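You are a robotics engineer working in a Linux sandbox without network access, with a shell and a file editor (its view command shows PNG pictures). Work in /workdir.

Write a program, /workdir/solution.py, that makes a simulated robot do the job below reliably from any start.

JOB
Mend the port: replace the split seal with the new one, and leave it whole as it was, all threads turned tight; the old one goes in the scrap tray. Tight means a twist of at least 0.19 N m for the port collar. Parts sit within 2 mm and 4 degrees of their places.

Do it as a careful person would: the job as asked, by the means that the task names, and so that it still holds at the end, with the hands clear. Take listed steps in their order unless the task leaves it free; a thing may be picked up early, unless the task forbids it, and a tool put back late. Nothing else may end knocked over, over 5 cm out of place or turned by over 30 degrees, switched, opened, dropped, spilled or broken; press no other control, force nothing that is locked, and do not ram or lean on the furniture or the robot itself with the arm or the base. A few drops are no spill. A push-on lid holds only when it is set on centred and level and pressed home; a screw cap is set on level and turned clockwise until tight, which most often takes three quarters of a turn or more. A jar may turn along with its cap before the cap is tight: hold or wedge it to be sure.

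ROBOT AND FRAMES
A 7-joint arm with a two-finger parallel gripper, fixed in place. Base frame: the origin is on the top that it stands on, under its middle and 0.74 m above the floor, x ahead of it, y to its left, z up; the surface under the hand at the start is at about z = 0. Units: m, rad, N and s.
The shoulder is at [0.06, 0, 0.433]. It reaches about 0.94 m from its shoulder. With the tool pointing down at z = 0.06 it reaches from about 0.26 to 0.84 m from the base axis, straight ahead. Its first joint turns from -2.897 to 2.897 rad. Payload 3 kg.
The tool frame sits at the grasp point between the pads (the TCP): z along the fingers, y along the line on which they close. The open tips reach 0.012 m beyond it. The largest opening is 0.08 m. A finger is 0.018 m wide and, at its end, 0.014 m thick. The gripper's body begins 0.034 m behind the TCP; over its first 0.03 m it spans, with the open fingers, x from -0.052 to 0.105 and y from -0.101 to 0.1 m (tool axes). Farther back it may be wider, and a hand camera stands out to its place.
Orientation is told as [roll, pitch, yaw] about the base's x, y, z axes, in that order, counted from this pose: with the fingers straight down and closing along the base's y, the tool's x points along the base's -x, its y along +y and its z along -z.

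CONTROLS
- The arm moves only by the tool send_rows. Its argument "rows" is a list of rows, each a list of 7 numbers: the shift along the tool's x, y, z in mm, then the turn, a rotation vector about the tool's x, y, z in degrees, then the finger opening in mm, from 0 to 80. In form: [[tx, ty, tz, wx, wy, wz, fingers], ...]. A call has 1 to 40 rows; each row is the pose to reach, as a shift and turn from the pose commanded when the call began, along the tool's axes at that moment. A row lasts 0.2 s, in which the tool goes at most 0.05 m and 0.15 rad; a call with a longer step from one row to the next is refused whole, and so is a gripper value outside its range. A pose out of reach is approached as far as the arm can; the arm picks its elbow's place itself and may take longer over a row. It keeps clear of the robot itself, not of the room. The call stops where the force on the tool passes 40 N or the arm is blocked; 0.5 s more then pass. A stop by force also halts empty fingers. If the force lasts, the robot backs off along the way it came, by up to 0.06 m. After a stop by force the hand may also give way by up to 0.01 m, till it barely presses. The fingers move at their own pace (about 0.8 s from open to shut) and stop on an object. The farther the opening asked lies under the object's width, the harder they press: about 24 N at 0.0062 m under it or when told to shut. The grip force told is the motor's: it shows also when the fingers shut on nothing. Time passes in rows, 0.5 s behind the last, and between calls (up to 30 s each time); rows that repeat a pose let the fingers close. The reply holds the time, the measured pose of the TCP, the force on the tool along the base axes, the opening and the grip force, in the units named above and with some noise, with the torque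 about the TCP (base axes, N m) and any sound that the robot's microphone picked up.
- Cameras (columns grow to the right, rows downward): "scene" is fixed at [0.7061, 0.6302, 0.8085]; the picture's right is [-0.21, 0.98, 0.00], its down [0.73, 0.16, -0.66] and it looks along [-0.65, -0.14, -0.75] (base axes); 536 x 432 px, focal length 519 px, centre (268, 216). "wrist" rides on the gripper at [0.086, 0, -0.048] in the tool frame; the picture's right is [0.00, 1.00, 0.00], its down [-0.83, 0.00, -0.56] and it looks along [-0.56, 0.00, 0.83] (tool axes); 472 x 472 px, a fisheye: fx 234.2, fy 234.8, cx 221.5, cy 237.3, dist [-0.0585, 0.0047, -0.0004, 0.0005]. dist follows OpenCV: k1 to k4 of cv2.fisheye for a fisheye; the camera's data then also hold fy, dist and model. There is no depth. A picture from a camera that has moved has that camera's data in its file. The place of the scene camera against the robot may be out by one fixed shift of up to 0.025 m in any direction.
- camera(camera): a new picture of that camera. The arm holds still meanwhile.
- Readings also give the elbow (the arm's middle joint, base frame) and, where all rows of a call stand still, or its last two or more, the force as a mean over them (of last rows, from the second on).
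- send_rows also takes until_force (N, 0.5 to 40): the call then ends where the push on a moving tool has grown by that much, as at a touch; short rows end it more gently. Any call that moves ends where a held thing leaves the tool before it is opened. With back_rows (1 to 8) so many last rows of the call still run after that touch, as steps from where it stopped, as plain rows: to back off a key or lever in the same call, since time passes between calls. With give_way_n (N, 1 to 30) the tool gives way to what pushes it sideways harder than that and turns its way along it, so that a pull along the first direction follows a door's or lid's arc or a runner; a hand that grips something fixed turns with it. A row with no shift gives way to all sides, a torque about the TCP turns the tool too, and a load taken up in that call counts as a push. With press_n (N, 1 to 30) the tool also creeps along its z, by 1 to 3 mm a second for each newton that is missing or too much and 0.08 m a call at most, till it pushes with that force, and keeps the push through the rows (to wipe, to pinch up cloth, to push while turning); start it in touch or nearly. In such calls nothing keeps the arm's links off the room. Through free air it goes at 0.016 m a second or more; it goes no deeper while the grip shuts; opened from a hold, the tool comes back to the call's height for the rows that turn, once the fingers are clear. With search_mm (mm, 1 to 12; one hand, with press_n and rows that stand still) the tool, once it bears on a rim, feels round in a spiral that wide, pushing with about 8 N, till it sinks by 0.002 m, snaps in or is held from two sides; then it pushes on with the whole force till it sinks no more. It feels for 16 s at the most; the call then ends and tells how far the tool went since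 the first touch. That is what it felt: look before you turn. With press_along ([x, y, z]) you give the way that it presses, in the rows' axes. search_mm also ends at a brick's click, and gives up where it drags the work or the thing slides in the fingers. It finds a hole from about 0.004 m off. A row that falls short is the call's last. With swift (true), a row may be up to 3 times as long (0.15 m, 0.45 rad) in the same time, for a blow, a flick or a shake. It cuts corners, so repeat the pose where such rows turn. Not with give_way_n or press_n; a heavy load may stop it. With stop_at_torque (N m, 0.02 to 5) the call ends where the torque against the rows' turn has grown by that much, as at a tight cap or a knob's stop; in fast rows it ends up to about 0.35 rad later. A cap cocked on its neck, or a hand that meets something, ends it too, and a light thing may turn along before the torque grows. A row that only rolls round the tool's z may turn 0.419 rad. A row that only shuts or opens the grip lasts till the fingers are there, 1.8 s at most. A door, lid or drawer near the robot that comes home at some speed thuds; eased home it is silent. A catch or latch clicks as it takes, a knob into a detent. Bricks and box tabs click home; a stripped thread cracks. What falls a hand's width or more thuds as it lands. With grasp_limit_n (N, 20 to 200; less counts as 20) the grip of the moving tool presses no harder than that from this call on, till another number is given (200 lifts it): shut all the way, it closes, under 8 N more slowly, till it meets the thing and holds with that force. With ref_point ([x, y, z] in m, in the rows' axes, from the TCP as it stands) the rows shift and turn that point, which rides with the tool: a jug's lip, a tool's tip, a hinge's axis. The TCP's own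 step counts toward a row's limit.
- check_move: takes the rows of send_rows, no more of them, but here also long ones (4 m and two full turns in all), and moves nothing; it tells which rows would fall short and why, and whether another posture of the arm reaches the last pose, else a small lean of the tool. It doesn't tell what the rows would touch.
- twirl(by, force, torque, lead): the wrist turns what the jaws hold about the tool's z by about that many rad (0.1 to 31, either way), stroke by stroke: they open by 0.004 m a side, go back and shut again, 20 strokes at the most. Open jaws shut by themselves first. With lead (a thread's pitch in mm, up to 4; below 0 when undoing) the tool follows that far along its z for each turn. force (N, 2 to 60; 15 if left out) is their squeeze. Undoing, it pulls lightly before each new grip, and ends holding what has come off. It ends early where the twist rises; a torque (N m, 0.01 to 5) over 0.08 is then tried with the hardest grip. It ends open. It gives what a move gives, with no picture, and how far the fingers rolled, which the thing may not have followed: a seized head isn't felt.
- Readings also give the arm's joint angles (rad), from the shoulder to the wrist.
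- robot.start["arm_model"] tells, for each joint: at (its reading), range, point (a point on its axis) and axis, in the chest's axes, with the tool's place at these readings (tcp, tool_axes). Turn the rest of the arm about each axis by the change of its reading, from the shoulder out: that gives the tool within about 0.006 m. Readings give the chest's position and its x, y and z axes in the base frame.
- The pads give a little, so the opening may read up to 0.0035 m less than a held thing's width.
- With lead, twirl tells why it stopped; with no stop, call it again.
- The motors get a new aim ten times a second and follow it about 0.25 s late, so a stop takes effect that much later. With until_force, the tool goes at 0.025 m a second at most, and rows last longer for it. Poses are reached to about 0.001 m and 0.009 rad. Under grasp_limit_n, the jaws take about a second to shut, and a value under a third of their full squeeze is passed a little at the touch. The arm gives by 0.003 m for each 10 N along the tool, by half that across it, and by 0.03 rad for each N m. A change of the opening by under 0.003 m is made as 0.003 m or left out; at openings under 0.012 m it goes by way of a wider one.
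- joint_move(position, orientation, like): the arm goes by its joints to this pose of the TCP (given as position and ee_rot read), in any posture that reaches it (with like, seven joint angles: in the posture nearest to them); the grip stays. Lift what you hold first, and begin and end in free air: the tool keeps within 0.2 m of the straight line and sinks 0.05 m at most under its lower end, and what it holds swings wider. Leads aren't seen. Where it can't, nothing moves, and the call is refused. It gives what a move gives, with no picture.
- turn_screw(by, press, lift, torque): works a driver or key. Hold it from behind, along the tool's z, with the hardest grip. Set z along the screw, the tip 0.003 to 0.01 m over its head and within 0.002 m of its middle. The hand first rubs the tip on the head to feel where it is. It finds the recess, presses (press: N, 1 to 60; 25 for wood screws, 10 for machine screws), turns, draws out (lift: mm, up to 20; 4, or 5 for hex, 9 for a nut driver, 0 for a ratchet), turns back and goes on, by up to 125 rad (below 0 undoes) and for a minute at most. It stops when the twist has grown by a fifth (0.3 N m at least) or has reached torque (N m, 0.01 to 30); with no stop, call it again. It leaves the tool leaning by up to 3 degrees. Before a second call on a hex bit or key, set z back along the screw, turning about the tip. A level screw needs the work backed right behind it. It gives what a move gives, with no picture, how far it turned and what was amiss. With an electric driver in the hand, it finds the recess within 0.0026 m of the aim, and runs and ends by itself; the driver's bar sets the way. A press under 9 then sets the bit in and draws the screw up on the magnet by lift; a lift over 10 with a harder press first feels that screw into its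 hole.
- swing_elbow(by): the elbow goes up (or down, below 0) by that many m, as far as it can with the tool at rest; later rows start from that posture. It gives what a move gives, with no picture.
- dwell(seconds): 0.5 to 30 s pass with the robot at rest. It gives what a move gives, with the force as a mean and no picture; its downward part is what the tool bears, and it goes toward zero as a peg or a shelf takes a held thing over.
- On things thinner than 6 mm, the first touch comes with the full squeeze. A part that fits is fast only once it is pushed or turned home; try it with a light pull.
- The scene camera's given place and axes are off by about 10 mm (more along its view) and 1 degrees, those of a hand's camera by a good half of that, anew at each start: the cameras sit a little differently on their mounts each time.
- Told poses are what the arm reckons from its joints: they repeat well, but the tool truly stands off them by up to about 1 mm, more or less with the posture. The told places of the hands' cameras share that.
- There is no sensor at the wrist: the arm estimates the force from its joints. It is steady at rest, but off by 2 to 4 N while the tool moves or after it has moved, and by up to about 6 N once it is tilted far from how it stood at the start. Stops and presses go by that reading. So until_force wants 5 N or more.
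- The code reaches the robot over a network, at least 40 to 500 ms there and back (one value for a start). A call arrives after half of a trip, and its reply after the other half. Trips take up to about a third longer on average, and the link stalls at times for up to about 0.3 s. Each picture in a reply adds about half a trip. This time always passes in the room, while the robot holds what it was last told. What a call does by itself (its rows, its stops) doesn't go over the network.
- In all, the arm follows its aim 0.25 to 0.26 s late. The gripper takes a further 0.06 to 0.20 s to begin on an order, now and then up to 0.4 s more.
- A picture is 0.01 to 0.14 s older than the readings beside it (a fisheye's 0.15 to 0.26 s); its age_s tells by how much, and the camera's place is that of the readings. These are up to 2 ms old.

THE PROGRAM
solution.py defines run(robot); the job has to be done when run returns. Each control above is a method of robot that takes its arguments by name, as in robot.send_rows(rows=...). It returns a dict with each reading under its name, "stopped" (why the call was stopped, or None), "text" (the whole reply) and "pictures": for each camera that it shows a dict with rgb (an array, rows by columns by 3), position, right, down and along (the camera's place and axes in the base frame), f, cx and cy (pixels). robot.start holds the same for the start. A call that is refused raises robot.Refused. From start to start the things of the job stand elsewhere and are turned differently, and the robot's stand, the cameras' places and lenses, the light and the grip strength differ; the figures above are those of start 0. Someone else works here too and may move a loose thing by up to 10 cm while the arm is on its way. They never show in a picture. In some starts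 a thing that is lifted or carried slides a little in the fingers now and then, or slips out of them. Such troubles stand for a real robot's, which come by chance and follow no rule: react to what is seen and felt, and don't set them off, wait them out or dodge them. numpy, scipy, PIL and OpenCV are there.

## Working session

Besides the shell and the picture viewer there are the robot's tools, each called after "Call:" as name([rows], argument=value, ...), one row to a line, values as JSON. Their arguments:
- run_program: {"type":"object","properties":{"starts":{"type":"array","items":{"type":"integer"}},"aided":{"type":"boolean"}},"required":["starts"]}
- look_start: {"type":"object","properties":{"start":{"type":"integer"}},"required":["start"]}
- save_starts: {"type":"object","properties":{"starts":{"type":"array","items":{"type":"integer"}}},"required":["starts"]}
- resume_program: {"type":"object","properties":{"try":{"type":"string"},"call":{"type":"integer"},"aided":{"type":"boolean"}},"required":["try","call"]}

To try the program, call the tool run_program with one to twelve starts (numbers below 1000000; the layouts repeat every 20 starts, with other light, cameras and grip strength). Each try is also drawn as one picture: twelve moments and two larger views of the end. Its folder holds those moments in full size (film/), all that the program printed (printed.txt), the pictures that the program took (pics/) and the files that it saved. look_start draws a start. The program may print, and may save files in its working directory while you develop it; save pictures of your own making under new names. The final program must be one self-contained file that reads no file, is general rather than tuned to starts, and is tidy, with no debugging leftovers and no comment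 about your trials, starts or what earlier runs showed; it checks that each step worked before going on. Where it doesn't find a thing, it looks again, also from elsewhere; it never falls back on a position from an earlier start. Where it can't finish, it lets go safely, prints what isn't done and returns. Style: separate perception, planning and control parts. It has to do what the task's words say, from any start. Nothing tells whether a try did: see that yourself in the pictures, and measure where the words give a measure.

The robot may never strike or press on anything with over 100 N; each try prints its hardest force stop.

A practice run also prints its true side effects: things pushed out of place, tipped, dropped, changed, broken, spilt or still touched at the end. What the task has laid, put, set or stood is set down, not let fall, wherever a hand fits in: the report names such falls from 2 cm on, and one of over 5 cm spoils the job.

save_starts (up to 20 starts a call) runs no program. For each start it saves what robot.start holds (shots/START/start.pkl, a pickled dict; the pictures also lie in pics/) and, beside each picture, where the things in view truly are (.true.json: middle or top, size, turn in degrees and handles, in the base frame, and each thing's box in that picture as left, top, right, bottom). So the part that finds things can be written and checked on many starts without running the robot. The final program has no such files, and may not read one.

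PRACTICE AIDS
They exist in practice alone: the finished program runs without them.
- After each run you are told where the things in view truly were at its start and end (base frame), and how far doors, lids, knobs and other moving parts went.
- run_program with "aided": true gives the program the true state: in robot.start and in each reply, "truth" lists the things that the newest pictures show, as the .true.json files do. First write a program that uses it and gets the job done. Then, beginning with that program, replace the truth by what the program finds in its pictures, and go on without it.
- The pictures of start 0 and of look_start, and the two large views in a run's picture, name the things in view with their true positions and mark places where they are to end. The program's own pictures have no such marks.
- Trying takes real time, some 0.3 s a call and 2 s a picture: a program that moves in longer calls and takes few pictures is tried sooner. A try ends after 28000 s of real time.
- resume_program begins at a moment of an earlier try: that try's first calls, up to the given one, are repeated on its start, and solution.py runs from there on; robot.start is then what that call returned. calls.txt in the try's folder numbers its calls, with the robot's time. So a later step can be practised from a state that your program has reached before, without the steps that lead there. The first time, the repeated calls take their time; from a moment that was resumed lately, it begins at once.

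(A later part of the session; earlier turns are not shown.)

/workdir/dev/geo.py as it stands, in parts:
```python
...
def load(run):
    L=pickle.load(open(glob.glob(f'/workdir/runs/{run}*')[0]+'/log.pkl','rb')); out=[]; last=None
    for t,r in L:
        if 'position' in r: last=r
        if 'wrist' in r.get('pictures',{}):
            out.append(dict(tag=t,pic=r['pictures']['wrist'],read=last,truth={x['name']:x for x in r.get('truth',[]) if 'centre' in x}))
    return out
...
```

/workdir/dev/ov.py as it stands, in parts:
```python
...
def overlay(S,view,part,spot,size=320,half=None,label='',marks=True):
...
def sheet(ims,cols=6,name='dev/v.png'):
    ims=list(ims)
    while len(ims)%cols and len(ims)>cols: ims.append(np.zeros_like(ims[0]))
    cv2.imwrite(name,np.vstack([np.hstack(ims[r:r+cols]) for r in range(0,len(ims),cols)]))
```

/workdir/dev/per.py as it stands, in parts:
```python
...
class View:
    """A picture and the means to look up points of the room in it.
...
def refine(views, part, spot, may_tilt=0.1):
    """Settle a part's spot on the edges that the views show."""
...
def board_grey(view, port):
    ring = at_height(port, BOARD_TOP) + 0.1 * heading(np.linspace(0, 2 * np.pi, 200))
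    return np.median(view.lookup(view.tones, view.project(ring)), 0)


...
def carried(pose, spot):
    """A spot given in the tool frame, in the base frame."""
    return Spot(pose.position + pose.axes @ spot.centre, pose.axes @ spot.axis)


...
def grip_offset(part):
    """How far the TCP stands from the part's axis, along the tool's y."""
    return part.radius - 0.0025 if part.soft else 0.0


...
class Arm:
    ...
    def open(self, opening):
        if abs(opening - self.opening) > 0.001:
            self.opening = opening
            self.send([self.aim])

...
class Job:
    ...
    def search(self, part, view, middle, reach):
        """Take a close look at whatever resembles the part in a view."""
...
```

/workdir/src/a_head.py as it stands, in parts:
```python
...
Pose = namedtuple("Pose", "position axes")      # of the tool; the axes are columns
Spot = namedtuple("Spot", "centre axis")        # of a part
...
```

```bash
cd /workdir && head -230 runs/023_start6/printed.txt | cut -c1-170
```

```text
    [c34 p9] fit_part port collar -> [525.1 233.1  70.5] t0.0 e0.70 c1.00 | T [520. 240.  76.] t0
    [c34 p9] fit_part port collar -> [525.7 232.2  68.4] t0.0 e0.74 c1.00 | T [520. 240.  76.] t0
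    [c34 p9] fit_part port collar -> [526.7 246.6  69.8] t0.0 e0.71 c1.00 | T [520. 240.  76.] t0
    [c34 p9] fit_part port collar -> [527.1 247.   68.4] t0.0 e0.79 c1.00 | T [520. 240.  76.] t0
    [c34 p9] fit_part port collar -> [513.2 247.9  70.1] t0.0 e0.74 c1.00 | T [520. 240.  76.] t0
    [c34 p9] fit_part port collar -> [512.9 248.9  68.7] t0.0 e0.81 c1.00 | T [520. 240.  76.] t0
    [c34 p9] fit_part port collar -> [513.1 247.4  70. ] t0.0 e0.69 c0.94 | T [520. 240.  76.] t0
  [c34 p9] calibrate  -> [ 5.5 -4.6 -9.7 -9.8  1.3 -6.7] [519.1 240.5  75.5] 0.1933 
      [c34 p9] fit_part new seal -> [319.4 263.4   6. ] t10.5 e0.75 c0.14 | T [321. 263.  12.] t0
      [c34 p9] fit_part new seal -> [624.1 455.4  37.8] t42.4 e0.52 c0.00 | T [321. 263.  12.] t0
      [c34 p9] fit_part new seal -> [449.6 557.5  -9.7] t31.3 e0.56 c0.00 | T [321. 263.  12.] t0
      [c34 p9] fit_part new seal -> [710.8 215.3  31.5] t43.1 e0.33 c0.00 | T [321. 263.  12.] t0
    [c34 p9] search new seal -> None | T [321. 263.  12.] t0
      [c38 p10] fit_part new seal -> [313.3 264.4   4.3] t7.0 e0.67 c0.94 | T [321. 263.  12.] t0
        [c42 p11] fit_part new seal -> [320.5 263.5  11.4] t8.0 e0.86 c1.00 | T [321. 263.  12.] t0
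        [c46 p12] fit_part new seal -> [320.4 263.3  12.9] t2.8 e0.73 c1.00 | T [321. 263.  12.] t0
      [c46 p12] inspect new seal -> [320.3 263.4  12. ] t0.0 | T [321. 263.  12.] t0
    [c46 p12] search new seal -> [320.3 263.4  12. ] t0.0 | T [321. 263.  12.] t0
  [c46 p12] find new seal -> [320.3 263.4  12. ] t0.0 | T [321. 263.  12.] t0
[c46 p12] get_bearings  -> True 
      [c50 p13] fit_part port collar -> [517.5 241.2  75.9] t10.3 e0.66 c1.00 | T [520. 240.  76.] t0
      [c54 p14] fit_part port collar -> [519.3 240.4  76.1] t0.9 e0.71 c1.00 | T [520. 240.  76.] t0
    [c54 p14] inspect port collar -> [519.2 240.2  75.5] t0.0 | T [520. 240.  76.] t0
  [c54 p14] find port collar -> [519.2 240.2  75.5] t0.0 | T [520. 240.  76.] t0
      [c58 p14] feel  -> 0.0031 
    [c59 p14] feel_top port collar -> 0.1054 | T [520. 240.  76.] t0
    [c64 p14] feel  -> 0.0000 
    [c95 p16] lifts_off  -> True 
  [c96 p16] take port collar -> None | T [519. 240. 120.] t0
  [c96 p16] plan_set_aside  -> [394.2 215.2  35.3] y2.62 l0 
    [c99 p16] feel  -> 0.0101 
  [c102 p16] lay  -> None 
[c102 p16] lay_aside port collar -> False | T [394. 215.  26.] t0
      [c106 p17] fit_part port collar -> [393.7 215.6  25.7] t1.1 e0.82 c1.00 | T [394. 215.  26.] t0
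      [c110 p18] fit_part port collar -> [393.2 215.8  25.4] t1.4 e0.74 c1.00 | T [394. 215.  26.] t0
    [c110 p18] inspect port collar -> [393.6 215.8  25.5] t0.0 | T [394. 215.  26.] t0
  [c110 p18] find port collar -> [393.6 215.8  25.5] t0.0 | T [394. 215.  26.] t0
[c110 p18] lay_aside port collar -> True | T [394. 215.  26.] t0
      [c114 p19] fit_part pressure ring -> [518.3 241.2  83.3] t3.7 e0.90 c1.00 | T [519. 241.  85.] t0
      [c118 p20] fit_part pressure ring -> [518.4 241.   85.1] t1.0 e0.65 c1.00 | T [519. 241.  85.] t0
    [c118 p20] inspect pressure ring -> [518.3 241.1  85. ] t0.0 | T [519. 241.  85.] t0
  [c118 p20] find pressure ring -> [518.3 241.1  85. ] t0.0 | T [519. 241.  85.] t0
      [c121 p20] feel  -> 0.0029 
    [c122 p20] feel_top pressure ring -> 0.1013 | T [520. 241.  85.] t0
    [c122 p20] plan_grasp pressure ring -> [518.3 241.1  94.6] y2.62 l0 | T [520. 241.  85.] t0
    [c126 p20] feel  -> 0.0000 
  [c128 p20] take pressure ring -> None | T [519. 240. 100.] t0
  [c128 p20] plan_set_aside  -> [405.8 303.9  21.3] y1.83 l0 
    [c131 p20] feel  -> 0.0100 
  [c134 p20] lay  -> None 
[c134 p20] lay_aside pressure ring -> False | T [407. 302.  12.] t0
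      [c138 p21] fit_part pressure ring -> [405.6 303.1   8.4] t5.8 e0.79 c1.00 | T [407. 302.  12.] t0
      [c142 p22] fit_part pressure ring -> [405.9 302.9  12.6] t3.0 e0.65 c1.00 | T [407. 302.  12.] t0
    [c142 p22] inspect pressure ring -> [405.7 303.   12. ] t0.0 | T [407. 302.  12.] t0
  [c142 p22] find pressure ring -> [405.7 303.   12. ] t0.0 | T [407. 302.  12.] t0
[c142 p22] lay_aside pressure ring -> True | T [407. 302.  12.] t0
      [c146 p23] fit_part port window -> [518.7 240.3  76.6] t2.6 e0.81 c1.00 | T [520. 240.  77.] t0
      [c150 p24] fit_part port window -> [518.7 240.3  77.1] t2.2 e0.58 c1.00 | T [520. 240.  77.] t0
    [c150 p24] inspect port window -> [518.6 240.2  76.5] t0.0 | T [520. 240.  77.] t0
  [c150 p24] find port window -> [518.6 240.2  76.5] t0.0 | T [520. 240.  77.] t0
      [c153 p24] feel  -> 0.0058 
    [c154 p24] feel_top port window -> 0.0958 | T [520. 240.  77.] t0
    [c154 p24] plan_grasp port window -> [518.6 240.2  85.8] y-2.62 l0 | T [520. 240.  77.] t0
    [c157 p24] feel  -> 0.0000 
  [c159 p24] take port window -> None | T [519. 241.  91.] t0
  [c159 p24] plan_set_aside  -> [618.7 240.3  24.7] y-2.88 l0 
    [c162 p24] feel  -> 0.0095 
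  [c165 p24] lay  -> None 
[c165 p24] lay_aside port window -> False | T [620. 240.  15.] t0
      [c169 p25] fit_part port window -> [618.9 240.6  14.6] t1.9 e0.89 c1.00 | T [620. 240.  15.] t0
      [c173 p26] fit_part port window -> [619.  240.6  15.1] t4.9 e0.62 c1.00 | T [620. 240.  15.] t0
    [c173 p26] inspect port window -> [618.8 240.6  15.5] t0.0 | T [620. 240.  15.] t0
  [c173 p26] find port window -> [618.8 240.6  15.5] t0.0 | T [620. 240.  15.] t0
[c173 p26] lay_aside port window -> True | T [620. 240.  15.] t0
      [c177 p27] fit_part split seal -> [519.  240.4  68.1] t8.5 e0.84 c1.00 | T [520. 240.  68.] t0
      [c181 p28] fit_part split seal -> [519.  240.4  67.9] t0.2 e0.67 c1.00 | T [520. 240.  68.] t0
    [c181 p28] inspect split seal -> [519.  240.4  68. ] t0.0 | T [520. 240.  68.] t0
  [c181 p28] find split seal -> [519.  240.4  68. ] t0.0 | T [520. 240.  68.] t0
      [c184 p28] feel  -> 0.0031 
    [c185 p28] feel_top split seal -> 0.0844 | T [520. 240.  68.] t0
    [c185 p28] plan_grasp split seal -> [523.5 223.5  79.3] y-2.88 l0 | T [520. 240.  68.] t0
    [c190 p28] feel  -> 0.0020 
    [c196 p30] lifts_off  -> True 
  [c197 p30] take split seal -> None | T [519. 239.  87.] t1
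  [c201 p31] find_tray  -> None 
    [c204 p31] feel  -> 0.0100 
  [c207 p31] lay  -> None 
[c207 p31] scrap  -> False 
      [c211 p32] fit_part split seal -> [717.7 215.2  13.2] t6.0 e0.69 c1.00 | T [719. 214.  16.] t0
      [c215 p33] fit_part split seal -> [717.7 215.   16.5] t0.9 e0.51 c1.00 | T [719. 214.  16.] t0
    [c215 p33] inspect split seal -> [717.6 215.2  16. ] t0.0 | T [719. 214.  16.] t0
  [c215 p33] find split seal -> [717.6 215.2  16. ] t0.0 | T [719. 214.  16.] t0
  [c219 p34] find_tray  -> None 
[c219 p34] scrap  -> True 
    [c223 p35] fit_part bare neck -> [518.5 239.8  59.8] t0.0 e0.86 c1.00 
  [c223 p35] tops_the_port bare neck -> True 
      [c227 p36] fit_part new seal -> [320.  263.7  11.8] t16.3 e0.87 c1.00 | T [321. 263.  12.] t0
      [c231 p37] fit_part new seal -> [320.1 263.5  12.5] t3.0 e0.74 c1.00 | T [321. 263.  12.] t0
    [c231 p37] inspect new seal -> [320.1 263.6  12. ] t0.0 | T [321. 263.  12.] t0
  [c231 p37] find new seal -> [320.1 263.6  12. ] t0.0 | T [321. 263.  12.] t0
    [c231 p37] plan_grasp new seal -> [307.7 251.2  23.3] y2.36 l0 | T [321. 263.  12.] t0
    [c235 p37] feel  -> 0.0000 
  [c237 p37] take new seal -> None | T [319. 263.  26.] t0
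  [c241 p38] put_on_port  -> EXC Setback('the new seal has slid in the fingers') 
[c241 p38] fit new seal -> EXC Setback('the new seal has slid in the fingers') | T [518. 240.  85.] t0
Trying again: the new seal has slid in the fingers.
  [c241 p38] plan_set_aside  -> [613.8 147.9  23.6] y2.88 l0 
    [c244 p38] feel  -> 0.0100 
  [c247 p38] lay  -> None 
[c249 p38] get_free  -> None 
    [c253 p39] fit_part bare neck -> [518.3 239.8  59.7] t0.0 e0.85 c0.77 
  [c253 p39] tops_the_port bare neck -> True 
      [c257 p40] fit_part new seal -> [617.1 164.4  11.5] t1.6 e0.89 c1.00 | T [618. 164.  12.] t0
      [c261 p41] fit_part new seal -> [617.2 164.3  12.6] t2.7 e0.74 c1.00 | T [618. 164.  12.] t0
    [c261 p41] inspect new seal -> [617.  164.4  12. ] t0.0 | T [618. 164.  12.] t0
  [c261 p41] find new seal -> [617.  164.4  12. ] t0.0 | T [618. 164.  12.] t0
    [c261 p41] plan_grasp new seal -> [612.5 147.5  23.3] y2.88 l0 | T [618. 164.  12.] t0
    [c266 p41] feel  -> 0.0000 
  [c268 p41] take new seal -> None | T [617. 164.  28.] t0
    [c273 p42] feel  -> 0.0060 
  [c276 p42] put_on_port  -> None 
[c276 p42] fit new seal -> 0 | T [518. 239.  71.] t1
      [c280 p43] fit_part new seal -> [517.5 239.5  71.2] t1.7 e0.88 c1.00 | T [518. 239.  71.] t1
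      [c284 p44] fit_part new seal -> [517.6 239.5  71.6] t2.9 e0.77 c1.00 | T [518. 239.  71.] t1
    [c284 p44] inspect new seal -> [517.6 239.5  71.6] t2.9 | T [518. 239.  71.] t1
  [c284 p44] find new seal -> [517.6 239.5  71.6] t2.9 | T [518. 239.  71.] t1
      [c287 p44] feel  -> 0.0061 
    [c289 p44] feel_top new seal -> EXC Setback('a pose was out of reach') | T [520. 239.  68.] t0
  [c289 p44] make_fast new seal -> EXC Setback('a pose was out of reach') | T [520. 239.  68.] t0
[c289 p44] fit new seal -> EXC Setback('a pose was out of reach') | T [520. 239.  68.] t0
Trying again: a pose was out of reach.
[c291 p44] get_free  -> None 
      [c295 p45] fit_part new seal -> [518.9 239.7  67.8] t5.1 e0.87 c1.00 | T [520. 239.  68.] t0
      [c299 p46] fit_part new seal -> [519.  239.6  68.5] t0.7 e0.83 c1.00 | T [520. 239.  68.] t0
    [c299 p46] inspect new seal -> [518.9 239.7  68. ] t0.0 | T [520. 239.  68.] t0
  [c299 p46] find new seal -> [518.9 239.7  68. ] t0.0 | T [520. 239.  68.] t0
      [c302 p46] feel  -> 0.0031 
    [c304 p46] feel_top new seal -> EXC Setback('a pose was out of reach') | T [520. 239.  68.] t0
  [c304 p46] make_fast new seal -> EXC Setback('a pose was out of reach') | T [520. 239.  68.] t0
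[c304 p46] fit new seal -> EXC Setback('a pose was out of reach') | T [520. 239.  68.] t0
Trying again: a pose was out of reach.
[c306 p46] get_free  -> None 
      [c310 p47] fit_part new seal -> [519.2 240.   68. ] t5.5 e0.89 c1.00 | T [520. 239.  68.] t0
      [c314 p48] fit_part new seal -> [519.2 240.   68.1] t0.6 e0.83 c1.00 | T [520. 239.  68.] t0
    [c314 p48] inspect new seal -> [519.2 240.   68. ] t0.0 | T [520. 239.  68.] t0
  [c314 p48] find new seal -> [519.2 240.   68. ] t0.0 | T [520. 239.  68.] t0
      [c317 p48] feel  -> 0.0031 
    [c319 p48] feel_top new seal -> EXC Setback('a pose was out of reach') | T [521. 240.  68.] t0
  [c319 p48] make_fast new seal -> EXC Setback('a pose was out of reach') | T [521. 240.  68.] t0
[c319 p48] fit new seal -> EXC Setback('a pose was out of reach') | T [521. 240.  68.] t0
Trying again: a pose was out of reach.
[c321 p48] get_free  -> None 
      [c325 p49] fit_part new seal -> [519.6 239.8  67.9] t6.9 e0.88 c1.00 | T [521. 240.  68.] t0
      [c329 p50] fit_part new seal -> [519.6 239.8  68.3] t1.3 e0.78 c1.00 | T [521. 240.  68.] t0
    [c329 p50] inspect new seal -> [519.6 239.8  68. ] t0.0 | T [521. 240.  68.] t0
  [c329 p50] find new seal -> [519.6 239.8  68. ] t0.0 | T [521. 240.  68.] t0
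      [c333 p50] feel  -> 0.0030 
    [c335 p50] feel_top new seal -> EXC Setback('a pose was out of reach') | T [521. 240.  68.] t0
  [c335 p50] make_fast new seal -> EXC Setback('a pose was out of reach') | T [521. 240.  68.] t0
[c335 p50] fit new seal -> EXC Setback('a pose was out of reach') | T [521. 240.  68.] t0
Trying again: a pose was out of reach.
[c337 p50] get_free  -> None 
      [c341 p51] fit_part new seal -> [520.  240.   67.7] t2.8 e0.88 c1.00 | T [521. 240.  68.] t0
      [c345 p52] fit_part new seal -> [520.  240.   68.3] t0.8 e0.84 c1.00 | T [521. 240.  68.] t0
    [c345 p52] inspect new seal -> [520. 240.  68.] t0.0 | T [521. 240.  68.] t0
  [c345 p52] find new seal -> [520. 240.  68.] t0.0 | T [521. 240.  68.] t0
      [c349 p52] feel  -> 0.0028 
    [c351 p52] feel_top new seal -> EXC Setback('a pose was out of reach') | T [521. 240.  68.] t0
  [c351 p52] make_fast new seal -> EXC Setback('a pose was out of reach') | T [521. 240.  68.] t0
[c351 p52] fit new seal -> EXC Setback('a pose was out of reach') | T [521. 240.  68.] t0
Trying again: a pose was out of reach.
[c353 p52] get_free  -> None 
      [c357 p53] fit_part new seal -> [520.3 239.9  67.8] t6.6 e0.88 c1.00 | T [521. 240.  68.] t0
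      [c361 p54] fit_part new seal -> [520.4 239.9  68.5] t0.9 e0.79 c1.00 | T [521. 240.  68.] t0
    [c361 p54] inspect new seal -> [520.4 239.9  68. ] t0.0 | T [521. 240.  68.] t0
  [c361 p54] find new seal -> [520.4 239.9  68. ] t0.0 | T [521. 240.  68.] t0
      [c365 p54] feel  -> 0.0032 
    [c367 p54] feel_top new seal -> EXC Setback('a pose was out of reach') | T [521. 240.  68.] t0
  [c367 p54] make_fast new seal -> EXC Setback('a pose was out of reach') | T [521. 240.  68.] t0
[c367 p54] fit new seal -> EXC Setback('a pose was out of reach') | T [521. 240.  68.] t0
Trying again: a pose was out of reach.
[c369 p54] get_free  -> None 
      [c373 p55] fit_part new seal -> [520.4 240.   68.6] t8.1 e0.87 c1.00 | T [521. 240.  68.] t0
      [c377 p56] fit_part new seal -> [520.4 240.1  68.7] t1.0 e0.78 c1.00 | T [521. 240.  68.] t0
    [c377 p56] inspect new seal -> [520.3 240.1  68. ] t0.0 | T [521. 240.  68.] t0
  [c377 p56] find new seal -> [520.3 240.1  68. ] t0.0 | T [521. 240.  68.] t0
      [c381 p56] feel  -> 0.0031 
    [c383 p56] feel_top new seal -> EXC Setback('a pose was out of reach') | T [521. 240.  68.] t0
  [c383 p56] make_fast new seal -> EXC Setback('a pose was out of reach') | T [521. 240.  68.] t0
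[c383 p56] fit new seal -> EXC Setback('a pose was out of reach') | T [521. 240.  68.] t0
Trying again: a pose was out of reach.
[c385 p56] get_free  -> None 
      [c389 p57] fit_part new seal -> [520.5 240.1  68.4] t9.5 e0.88 c1.00 | T [521. 240.  68.] t0
      [c393 p58] fit_part new seal -> [520.6 240.1  68.7] t0.5 e0.82 c1.00 | T [521. 240.  68.] t0
    [c393 p58] inspect new seal -> [520.6 240.2  68. ] t0.0 | T [521. 240.  68.] t0
  [c393 p58] find new seal -> [520.6 240.2  68. ] t0.0 | T [521. 240.  68.] t0
      [c397 p58] feel  -> 0.0031 
    [c399 p58] feel_top new seal -> EXC Setback('a pose was out of reach') | T [521. 240.  68.] t0
  [c399 p58] make_fast new seal -> EXC Setback('a pose was out of reach') | T [521. 240.  68.] t0
[c399 p58] fit new seal -> EXC Setback('a pose was out of reach') | T [521. 240.  68.] t0
Trying again: a pose was out of reach.
[c401 p58] get_free  -> None 
      [c405 p59] fit_part new seal -> [520.4 240.2  67.8] t8.4 e0.90 c1.00 | T [521. 240.  68.] t0
      [c409 p60] fit_part new seal -> [520.5 240.1  68.6] t1.0 e0.77 c1.00 | T [521. 240.  68.] t0
    [c409 p60] inspect new seal -> [520.4 240.1  68. ] t0.0 | T [521. 240.  68.] t0
  [c409 p60] find new seal -> [520.4 240.1  68. ] t0.0 | T [521. 240.  68.] t0
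      [c413 p60] feel  -> 0.0031 
    [c415 p60] feel_top new seal -> EXC Setback('a pose was out of reach') | T [521. 240.  68.] t0
  [c415 p60] make_fast new seal -> EXC Setback('a pose was out of reach') | T [521. 240.  68.] t0
[c415 p60] fit new seal -> EXC Setback('a pose was out of reach') | T [521. 240.  68.] t0
Trying again: a pose was out of reach.
[c417 p60] get_free  -> None 
      [c421 p61] fit_part new seal -> [520.3 240.   68. ] t8.9 e0.88 c1.00 | T [521. 240.  68.] t0
      [c425 p62] fit_part new seal -> [520.4 239.9  68.7] t0.8 e0.83 c1.00 | T [521. 240.  68.] t0
    [c425 p62] inspect new seal -> [520.4 240.   68. ] t0.0 | T [521. 240.  68.] t0
  [c425 p62] find new seal -> [520.4 240.   68. ] t0.0 | T [521. 240.  68.] t0
      [c429 p62] feel  -> 0.0032 
    [c431 p62] feel_top new seal -> EXC Setback('a pose was out of reach') | T [521. 240.  68.] t0
  [c431 p62] make_fast new seal -> EXC Setback('a pose was out of reach') | T [521. 240.  68.] t0
[c431 p62] fit new seal -> EXC Setback('a pose was out of reach') | T [521. 240.  68.] t0
Trying again: a pose was out of reach.
[c433 p62] get_free  -> None 
      [c437 p63] fit_part new seal -> [520.5 240.   67.7] t2.0 e0.88 c1.00 | T [521. 240.  68.] t0
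      [c441 p64] fit_part new seal -> [520.6 240.   68.5] t1.2 e0.84 c1.00 | T [521. 240.  68.] t0
    [c441 p64] inspect new seal -> [520.5 240.   68. ] t0.0 | T [521. 240.  68.] t0
  [c441 p64] find new seal -> [520.5 240.   68. ] t0.0 | T [521. 240.  68.] t0
      [c445 p64] feel  -> 0.0033 
    [c447 p64] feel_top new seal -> EXC Setback('a pose was out of reach') | T [521. 240.  68.] t0
  [c447 p64] make_fast new seal -> EXC Setback('a pose was out of reach') | T [521. 240.  68.] t0
[c447 p64] fit new seal -> EXC Setback('a pose was out of reach') | T [521. 240.  68.] t0
```

```bash
cd /workdir && cat > dev/calls.py <<'EOF'
import sys,pickle,glob,numpy as np
np.set_printoptions(precision=2,suppress=True,linewidth=220)
run=glob.glob('runs/'+sys.argv[1]+'*')[0]; L=pickle.load(open(run+'/log.pkl','rb'))
for i in range(int(sys.argv[2]),min(len(L),int(sys.argv[3])+1)):
    c,r=L[i]; a=dict(r['args']); rows=a.pop('rows',None)
    s='%d %s %s %s'%(i,c.split('/')[-1][:14],r['call'][:4],a or '')
    if rows: s+=' n%d %s'%(len(rows),np.array(rows[-1]))
    if 'position' in r: s+=' -> %s yaw%.3f F%s M%s gap%.1f %s'%(np.array(r['position'])*1e3,r['ee_rot'][2],np.array(r.get('mean force',r['contact_force'])),np.array(r['moment']),r['finger_gap']*1e3,(r.get('stopped') or '')[:22])
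    print(s)
EOF
python3 dev/calls.py 023 284 306; python3 dev/calls.py 023 56 66; python3 dev/calls.py 023 186 197; python3 dev/calls.py 023 232 241
```

```text
284 inspect:new se came {'camera': 'wrist'}
285 feel_top:new s send  n1 [ 0.  0.  0.  0.  0.  0. 26.] -> [517.7 238.9 116. ] yaw2.878 F[-0.66  0.31  2.01] M[ 0.02 -0.06 -0.05] gap26.2 
286 feel_top:new s send  n1 [ 0.5  -0.72 15.56  0.    0.   -0.04 26.  ] -> [518.5 239.4 100.2] yaw2.878 F[-0.1 -0.1  1. ] M[-0.05  0.    0.07] gap26.2 
287 feel send {'until_force': 5} n10 [ 0.  0. 19.  0.  0.  0. 26.] -> [517.8 240.1  87.3] yaw2.878 F[-1.5 -0.7  1.5] M[ 0.08 -0.11  0.02] gap26.2 stopped in row 9: the 
288 feel_top:new s send {'press_n': 28} n10 [ 0.  0.  0.  0.  0.  0. 26.] -> [519.1 240.6  84.2] yaw2.878 F[-7.01 -1.3  24.26] M[-0.13  0.02  0.02] gap26.2 
289 feel_top:new s send  n3 [  0.02  -0.02 -12.    -0.    -0.     0.    26.  ] -> [518.1 240.   86.3] yaw2.878 F[-0.8  1.3 -0.8] M[-0.07 -0.1  -0.04] gap26.2 
290 get_free send  n1 [ 0.   0.   0.   0.   0.   0.  38.2] -> [518.1 240.1  86.2] yaw2.878 F[-0.82  1.28 -0.82] M[-0.06 -0.11 -0.04] gap38.4 
291 get_free send  n3 [  0.    0.  -20.    0.    0.    0.   38.2] -> [518.4 239.9 106.3] yaw2.878 F[-1.2 -0.5 -0.8] M[-0.07 -0.1  -0.1 ] gap38.4 
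292 find:new seal send  n1 [  0.     0.   -25.33   0.     0.    -0.    38.2 ] -> [518.  239.4 131.2] yaw2.878 F[ 0.  -1.2 -1. ] M[0.18 0.02 0.03] gap38.4 
293 find:new seal send  n2 [-86.44   0.56  -0.17   0.     0.    -0.1   38.2 ] -> [434.9 261.5 131.4] yaw2.878 F[ 1.4 -1.9 -0.4] M[ 0.16  0.16 -0.1 ] gap38.4 
294 find:new seal dwel {'seconds': 0.5} -> [435.  261.7 131.4] yaw2.878 F[ 1.18 -1.46 -0.59] M[ 0.11  0.15 -0.13] gap38.4 
295 find:new seal came {'camera': 'wrist'}
296 inspect:new se send  n2 [87.02 -0.65  0.07 -0.05 -0.05 -0.04 38.2 ] -> [519.1 239.6 131.1] yaw2.878 F[ 0.  -1.2  0.6] M[ 0.11  0.06 -0.01] gap38.4 
297 inspect:new se send  n1 [-0.08 -0.01 17.82 -0.    0.02 -0.04 38.2 ] -> [519.  239.7 113.5] yaw2.878 F[-0.8 -1.5  2. ] M[ 0.1  -0.2   0.08] gap38.4 
298 inspect:new se dwel {'seconds': 0.5} -> [519.  239.6 113.5] yaw2.878 F[-0.62 -1.43  1.94] M[ 0.1  -0.19  0.08] gap38.4 
299 inspect:new se came {'camera': 'wrist'}
300 feel_top:new s send  n1 [ 0.  0.  0.  0.  0.  0. 26.] -> [518.9 239.6 113.5] yaw2.878 F[-0.58 -1.48  1.93] M[ 0.1  -0.18  0.08] gap26.2 
301 feel_top:new s send  n1 [-0.61  0.09 13.23 -0.    0.02 -0.04 26.  ] -> [518.5 239.5 100.2] yaw2.878 F[-0.6 -0.7  1.4] M[ 0.05  0.01 -0.04] gap26.2 
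302 feel send {'until_force': 5} n10 [ 0.  0. 19.  0.  0.  0. 26.] -> [518.2 240.1  84.3] yaw2.878 F[-0.5 -0.7  1.9] M[ 0.11 -0.1  -0.02] gap26.2 stopped in row 10: the
303 feel_top:new s send {'press_n': 28} n10 [ 0.  0.  0.  0.  0.  0. 26.] -> [518.5 240.2  84.1] yaw2.878 F[-9.07 -3.15 26.13] M[0.04 0.02 0.  ] gap26.2 
304 feel_top:new s send  n3 [  0.    -0.02 -12.    -0.    -0.    -0.    26.  ] -> [518.5 240.2  86.2] yaw2.878 F[-1.3 -0.2  1.1] M[ 0.02 -0.11 -0.03] gap26.2 
305 get_free send  n1 [ 0.   0.   0.   0.   0.   0.  38.2] -> [518.4 240.2  86.2] yaw2.878 F[-1.24 -0.17  1.05] M[ 0.02 -0.1  -0.03] gap38.4 
306 get_free send  n3 [  0.    0.  -20.    0.    0.    0.   38.2] -> [518.  239.4 106.5] yaw2.878 F[-0.1  0.   0.4] M[ 0.01  0.05 -0.07] gap38.4 
56 feel_top:port  send  n1 [ 1.82  0.45  0.    0.25  0.   -0.09 26.  ] -> [519.1 240.4 137.7] yaw2.876 F[0.  0.3 0.2] M[ 0.03 -0.04  0.  ] gap25.8 
57 feel_top:port  send  n1 [ 0.06  0.09 16.42 -0.14 -0.05 -0.09 26.  ] -> [518.9 239.8 121.6] yaw2.885 F[ 0.7 -1.1  0.8] M[0.13 0.12 0.12] gap25.8 
58 feel send {'until_force': 5} n10 [ 0.02 -0.02 19.    0.    0.    0.   26.  ] -> [519.7 240.7 105.4] yaw2.885 F[-0.5  0.   1.9] M[ 0.04 -0.04  0.17] gap25.8 stopped in row 10: the
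59 feel_top:port  send  n3 [ -0.04   0.03 -15.     0.     0.     0.    26.  ] -> [518.9 239.9 120.1] yaw2.885 F[-0.1  0.7 -1.7] M[-0.06 -0.02 -0.06] gap25.8 
60 take:port coll send  n1 [ 0.   0.   0.   0.   0.   0.  64.6] -> [519.  240.  120.4] yaw2.885 F[-0.84  0.95 -1.74] M[-0.08 -0.14 -0.08] gap65.0 
61 take:port coll send  n12 [-0.05  0.09  0.    0.11  0.02 89.33 64.6 ] -> [519.1 240.1 120.2] yaw1.321 F[-0.9 -0.5  0. ] M[-0.01 -0.05 -0.07] gap65.0 
62 take:port coll send  n12 [ 0.09  0.05  0.    0.02 -0.11 89.33 64.6 ] -> [518.9 240.1 119.8] yaw-0.239 F[-1.3 -0.9 -0.4] M[ 0.11 -0.15 -0.02] gap65.0 
63 take:port coll send  n1 [-0.12  0.08  2.79 -0.    0.05 -0.14 64.6 ] -> [519.  240.3 117.4] yaw-0.236 F[-0.3 -0.4  2. ] M[ 0.14 -0.02  0.05] gap65.0 
64 feel send {'until_force': 5} n17 [-0.07 -0.   32.04 -0.    0.   -0.   64.6 ] -> [519.4 240.5  85.8] yaw-0.236 F[ 1.  -1.4  0.1] M[0.14 0.04 0.09] gap65.0 
65 take:port coll send {'grasp_limit_n': 30} n2 [0. 0. 0. 0. 0. 0. 0.] -> [519.4 240.5  85.8] yaw-0.236 F[ 0.92 -1.18  0.2 ] M[0.13 0.06 0.11] gap50.2 
66 take:port coll send  n11 [  -0.     -0.     -0.72   -0.14   -0.   -171.89    0.  ] -> [519.8 240.   86.7] yaw2.768 F[ 3.8 -1.4  1.3] M[ 0.06  0.08 -0.01] gap50.2 
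186 take:split sea send  n1 [ 0.  0.  0.  0.  0.  0. 16.] -> [519.1 240.6  98.8] yaw-2.876 F[ 0.01  0.77 -0.15] M[-0.08 -0.01 -0.07] gap16.3 
187 take:split sea send  n1 [ 0.03 -0.   -5.1  -0.   -0.    0.   16.  ] -> [519.1 240.5 104. ] yaw-2.876 F[-0.1 -0.2 -1.6] M[ 0.06 -0.01 -0.04] gap16.3 
188 take:split sea send  n1 [-0.23 17.68 -0.13 -0.03 -0.29  0.22 16.  ] -> [523.4 223.2 104.4] yaw-2.885 F[-0.5 -0.1  0. ] M[-0.06 -0.02 -0.1 ] gap16.3 
189 take:split sea send  n2 [ 0.07 -0.09 11.04 -0.    0.07 -0.12 16.  ] -> [523.5 223.1  93.7] yaw-2.885 F[-0.1  0.2  1.7] M[-0.03  0.01  0.  ] gap16.3 
190 feel send {'until_force': 5} n8 [ 0.05 -0.14 14.16 -0.    0.07 -0.12 16.  ] -> [523.9 223.3  81.3] yaw-2.877 F[-0.2 -0.5  2.3] M[-0.01 -0.06  0.03] gap16.3 stopped in row 8: the 
191 take:split sea send {'grasp_limit_n': 20} n2 [0. 0. 0. 0. 0. 0. 0.] -> [524.  223.5  81.4] yaw-2.878 F[-0.6  -0.31  1.91] M[ 0.   -0.14 -0.02] gap5.3 
192 lifts_off dwel {'seconds': 0.5} -> [524.  223.5  81.4] yaw-2.878 F[-0.65 -0.26  1.82] M[ 0.01 -0.15 -0.02] gap5.3 
193 lifts_off came {'camera': 'wrist'}
194 lifts_off send  n3 [-0.01 -0.   -5.    0.    0.    0.    0.  ] -> [523.4 223.2  86.3] yaw-2.877 F[-0.2  0.5  0.8] M[-0.04  0.06 -0.08] gap4.9 
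195 lifts_off dwel {'seconds': 0.5} -> [523.4 223.3  86.2] yaw-2.877 F[-0.3   0.51  0.75] M[-0.04  0.05 -0.08] gap4.9 
196 lifts_off came {'camera': 'wrist'}
197 take:split sea send  n4 [  0.   0. -15.  -0.   0.   0.   0.] -> [523.6 223.5 101.2] yaw-2.877 F[-0.6  0.1 -0.2] M[-0.05 -0.04 -0.14] gap4.9 
232 take:new seal send  n1 [ 0.23 17.66  0.01  0.05 -0.    0.04 16.  ] -> [307.5 251.6  61.9] yaw2.358 F[ 0.6 -0.2  0.4] M[0.07 0.14 0.06] gap16.0 
233 take:new seal send  n1 [ 0.17  0.08 13.16 -0.05  0.    0.04 16.  ] -> [307.9 251.2  48. ] yaw2.358 F[-0.5  0.3  1.1] M[-0.09 -0.15 -0.01] gap16.0 
234 take:new seal send  n2 [-0.06  0.07 10.88 -0.05  0.    0.04 16.  ] -> [307.8 250.9  36.8] yaw2.353 F[-1.   0.6  0.9] M[-0.07 -0.12  0.03] gap16.0 
235 feel send {'until_force': 5} n7 [-0.11 -0.04 13.8  -0.05 -0.   -0.07 16.  ] -> [307.5 251.5  23.5] yaw2.349 F[-0.5 -0.6  0.7] M[0.05 0.01 0.01] gap16.0 
236 take:new seal send {'grasp_limit_n': 20} n2 [0. 0. 0. 0. 0. 0. 0.] -> [307.6 251.5  23.6] yaw2.349 F[-0.54 -0.55  0.75] M[0.04 0.01 0.02] gap5.3 
237 take:new seal send  n3 [  0.   0. -15.   0.   0.   0.   0.] -> [307.6 251.3  38. ] yaw2.349 F[-1.1 -0.8  0.2] M[ 0.08 -0.13  0.02] gap5.3 
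238 put_on_port send  n3 [  0.    -0.05 -57.45  -0.    -0.    -0.     0.  ] -> [307.1 251.   95.4] yaw2.349 F[ 0.  -0.7  0.3] M[ 0.08 -0.07  0.  ] gap5.3 
239 put_on_port send  n8 [ 156.55 -124.42   -0.03   -0.03   -0.     -0.26    0.  ] -> [506.6 227.8  96.5] yaw2.356 F[-1.  -0.3  0.1] M[ 0.01 -0.12 -0.05] gap5.3 
240 put_on_port dwel {'seconds': 0.5} -> [506.3 228.1  96.5] yaw2.356 F[-0.97 -0.24  0.15] M[ 0.01 -0.11 -0.05] gap5.3 
241 put_on_port came {'camera': 'wrist'}
```

```bash
cd /workdir && cat dev/show.py dev/ov.py dev/geo.py | head -90
```

```text
import sys, cv2, numpy as np, glob, pickle
# usage: show.py run idx,idx,... [scale] [crop x0,y0,x1,y1 | -] [cols] [gamma]
run=sys.argv[1]; idx=sys.argv[2].split(','); sc=float(sys.argv[3]) if len(sys.argv)>3 else 1
crop=[int(v) for v in sys.argv[4].split(',')] if len(sys.argv)>4 and sys.argv[4]!='-' else None
cols=int(sys.argv[5]) if len(sys.argv)>5 else 3
gam=float(sys.argv[6]) if len(sys.argv)>6 else 1
d=glob.glob(f'runs/{run}*')[0]
L=pickle.load(open(d+'/log.pkl','rb'))
P=[r['pictures'] for t,r in L if r.get('pictures')]
ims=[]
for i in idx:
    p=P[int(i)]; im=(p.get('wrist') or p['scene'])['rgb'][:,:,::-1].copy()
    if im.shape[:2]!=(472,472):
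        im=cv2.resize(im,(472,380)); im=np.vstack([im,np.zeros((92,472,3),np.uint8)])
    if crop: im=im[crop[1]:crop[3],crop[0]:crop[2]]
    im=cv2.resize(im,None,fx=sc,fy=sc,interpolation=cv2.INTER_CUBIC if sc>1 else cv2.INTER_AREA)
    im=(255*(im/255)**gam).astype(np.uint8)
    cv2.putText(im,str(i),(5,20),0,0.7,(0,255,255),2)
    ims.append(im)
while len(ims)%cols and len(ims)>cols: ims.append(np.zeros_like(ims[0]))
cv2.imwrite('dev/v.png',np.vstack([np.hstack(ims[r:r+cols]) for r in range(0,len(ims),cols)]))
import numpy as np, cv2
def overlay(S,view,part,spot,size=320,half=None,label='',marks=True):
    pts=S.outline(part,spot.centre[None],spot.axis[None],view.eye,72); pts=pts[0][0][S.norm(pts[1][0])>0]
    px=view.project(pts); c=px.mean(); h=half or max(30,1.35*abs(px-c).max()); k=size/(2*h)
    A=np.array([[k,0,-k*(c.real-h)],[0,k,-k*(c.imag-h)]]); im=cv2.warpAffine(view.picture['rgb'][:,:,::-1],A,(size,size),flags=cv2.INTER_CUBIC); im=(255*(im/255)**.7).astype(np.uint8)
    f=lambda z:(int((z.real-c.real+h)*k*16),int((z.imag-c.imag+h)*k*16))
    for z in px: cv2.circle(im,f(z),16,(0,255,0),-1,cv2.LINE_AA,4)
    if marks:
        for z in S.mark_edges(view,part,spot,2.0).pixels: cv2.circle(im,f(z),12,(255,0,255),-1,cv2.LINE_AA,4)
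    for i,l in enumerate(label.split('\n')): cv2.putText(im,l,(3,14+14*i),0,.45,(0,255,255),1,cv2.LINE_AA)
    return im
def sheet(ims,cols=6,name='dev/v.png'):
    ims=list(ims)
    while len(ims)%cols and len(ims)>cols: ims.append(np.zeros_like(ims[0]))
    cv2.imwrite(name,np.vstack([np.hstack(ims[r:r+cols]) for r in range(0,len(ims),cols)]))
import numpy as np, cv2, pickle, glob
from scipy.spatial.transform import Rotation as Rot
def load(run):
    L=pickle.load(open(glob.glob(f'/workdir/runs/{run}*')[0]+'/log.pkl','rb')); out=[]; last=None
    for t,r in L:
        if 'position' in r: last=r
        if 'wrist' in r.get('pictures',{}):
            out.append(dict(tag=t,pic=r['pictures']['wrist'],read=last,truth={x['name']:x for x in r.get('truth',[]) if 'centre' in x}))
    return out
def proj(pic,P,m=np.zeros(6)):
    R=np.array([pic['right'],pic['down'],pic['along']]).T
    c=pic['position']+R@m[:3]; R=R@Rot.from_rotvec(m[3:]).as_matrix()
    q=(P-c)@R; r=np.hypot(q[...,0],q[...,1])+1e-12; th=np.arctan2(r,q[...,2]); k=pic['dist']; t2=th*th
    d=th*(1+t2*(k[0]+t2*(k[1]+t2*(k[2]+t2*k[3]))))/r
    return np.stack([pic['f']*d*q[...,0]+pic['cx'],pic['fy']*d*q[...,1]+pic['cy']],-1)
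def ortho(pic,c,half,res,m=np.zeros(6)):
    g=np.arange(-half,half,res); X,Y=np.meshgrid(c[0]+g,c[1]-g)
    uv=proj(pic,np.stack([X,Y,np.full_like(X,c[2])],-1),m).astype(np.float32)
    return cv2.remap(pic['rgb'],uv[...,0],uv[...,1],cv2.INTER_CUBIC)
```

```bash
cd /workdir && cat > dev/held.py <<'EOF'
# held.py RUN... : in-hand checks against the truth
import sys; sys.path.insert(0,'dev')
import numpy as np, per as S, geo, ov, pickle, glob, re
from scipy.spatial.transform import Rotation as Rot
np.set_printoptions(precision=1,suppress=True,linewidth=200)
def tool(r): return S.Pose(np.array(r['position']),Rot.from_euler('xyz',r['ee_rot']).as_matrix()@S.HAND_DOWN)
def setup(run):
    d=glob.glob('runs/'+run+'*')[0]; t=open(d+'/printed.txt').read()
    m=np.array([float(v) for v in re.findall(r'calibrate  -> \[([^\]]*)\]',t)[-1].split()])/1e3
    P=geo.load(run); port=np.array([float(v) for v in re.findall(r'calibrate  -> \[[^\]]*\] \[([^\]]*)\]',t)[-1].split()])/1e3
    v=[p for p in P if 'get_bearings' in p['tag']][0]
    grey=S.board_grey(S.View(v['pic']),port)
    return P,m,grey,port
PARTS={'port collar':S.COLLAR,'silver pressure ring':S.RING,'port window':S.WINDOW,'new seal':S.NEW_SEAL,'split seal':S.SPLIT_SEAL}
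if __name__=='__main__':
  ims=[]
  for run in sys.argv[1:]:
    P,m,grey,port=setup(run)
    for i,p in enumerate(P):
        if not p['tag'].endswith('put_on_port'): continue
        T=tool(p['read']); name=re.search(r'fit:([^/]*)',p['tag']).group(1); name={'pressure ring':'silver pressure ring'}.get(name,name); part=PARTS[name]
        v=S.View(p['pic'],m,grey,T,p['read']['finger_gap']); t=p['truth'].get(name)
        e=S.carried(T,S.Spot(np.array([0,-S.grip_offset(part),S.TIP-part.depth+part.height/2]),-S.UP))
        f=S.refine([v],part,e)
        print(run,i,name,'exp',(e.centre-T.position)@T.axes*1e3,'fit',(f.spot.centre-T.position)@T.axes*1e3,f.spot.axis@T.axes*57.3,'e%.2f c%.2f'%(f.edge,f.colour),'T',t and ((np.array(t['centre'])-T.position)@T.axes*1e3,t.get('tilt')))
        ims+=[ov.overlay(S,v,part,e,label='exp'),ov.overlay(S,v,part,f.spot,label='fit')]
  ov.sheet(ims,4)
EOF
python3 dev/held.py 023
```

```text
023 37 new seal exp [ -0.  -17.5  11.3] fit [ -3.7 -17.2  13.1] [ -0.6  -0.4 -57.3] e0.70 c1.00 T (array([ -0.1, -16.7,  11.5]), 0)
023 41 new seal exp [ -0.  -17.5  11.3] fit [ -3.8 -17.8  12. ] [  0.1  -0.3 -57.3] e0.70 c0.97 T (array([ -0.2, -16.8,  10.7]), 0)
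023 95 new seal exp [ -0.  -17.5  11.3] fit [ -3.3 -17.3  12.2] [  0.   -0.2 -57.3] e0.69 c0.97 T (array([ -0.1, -16. ,  11.2]), 0)
```

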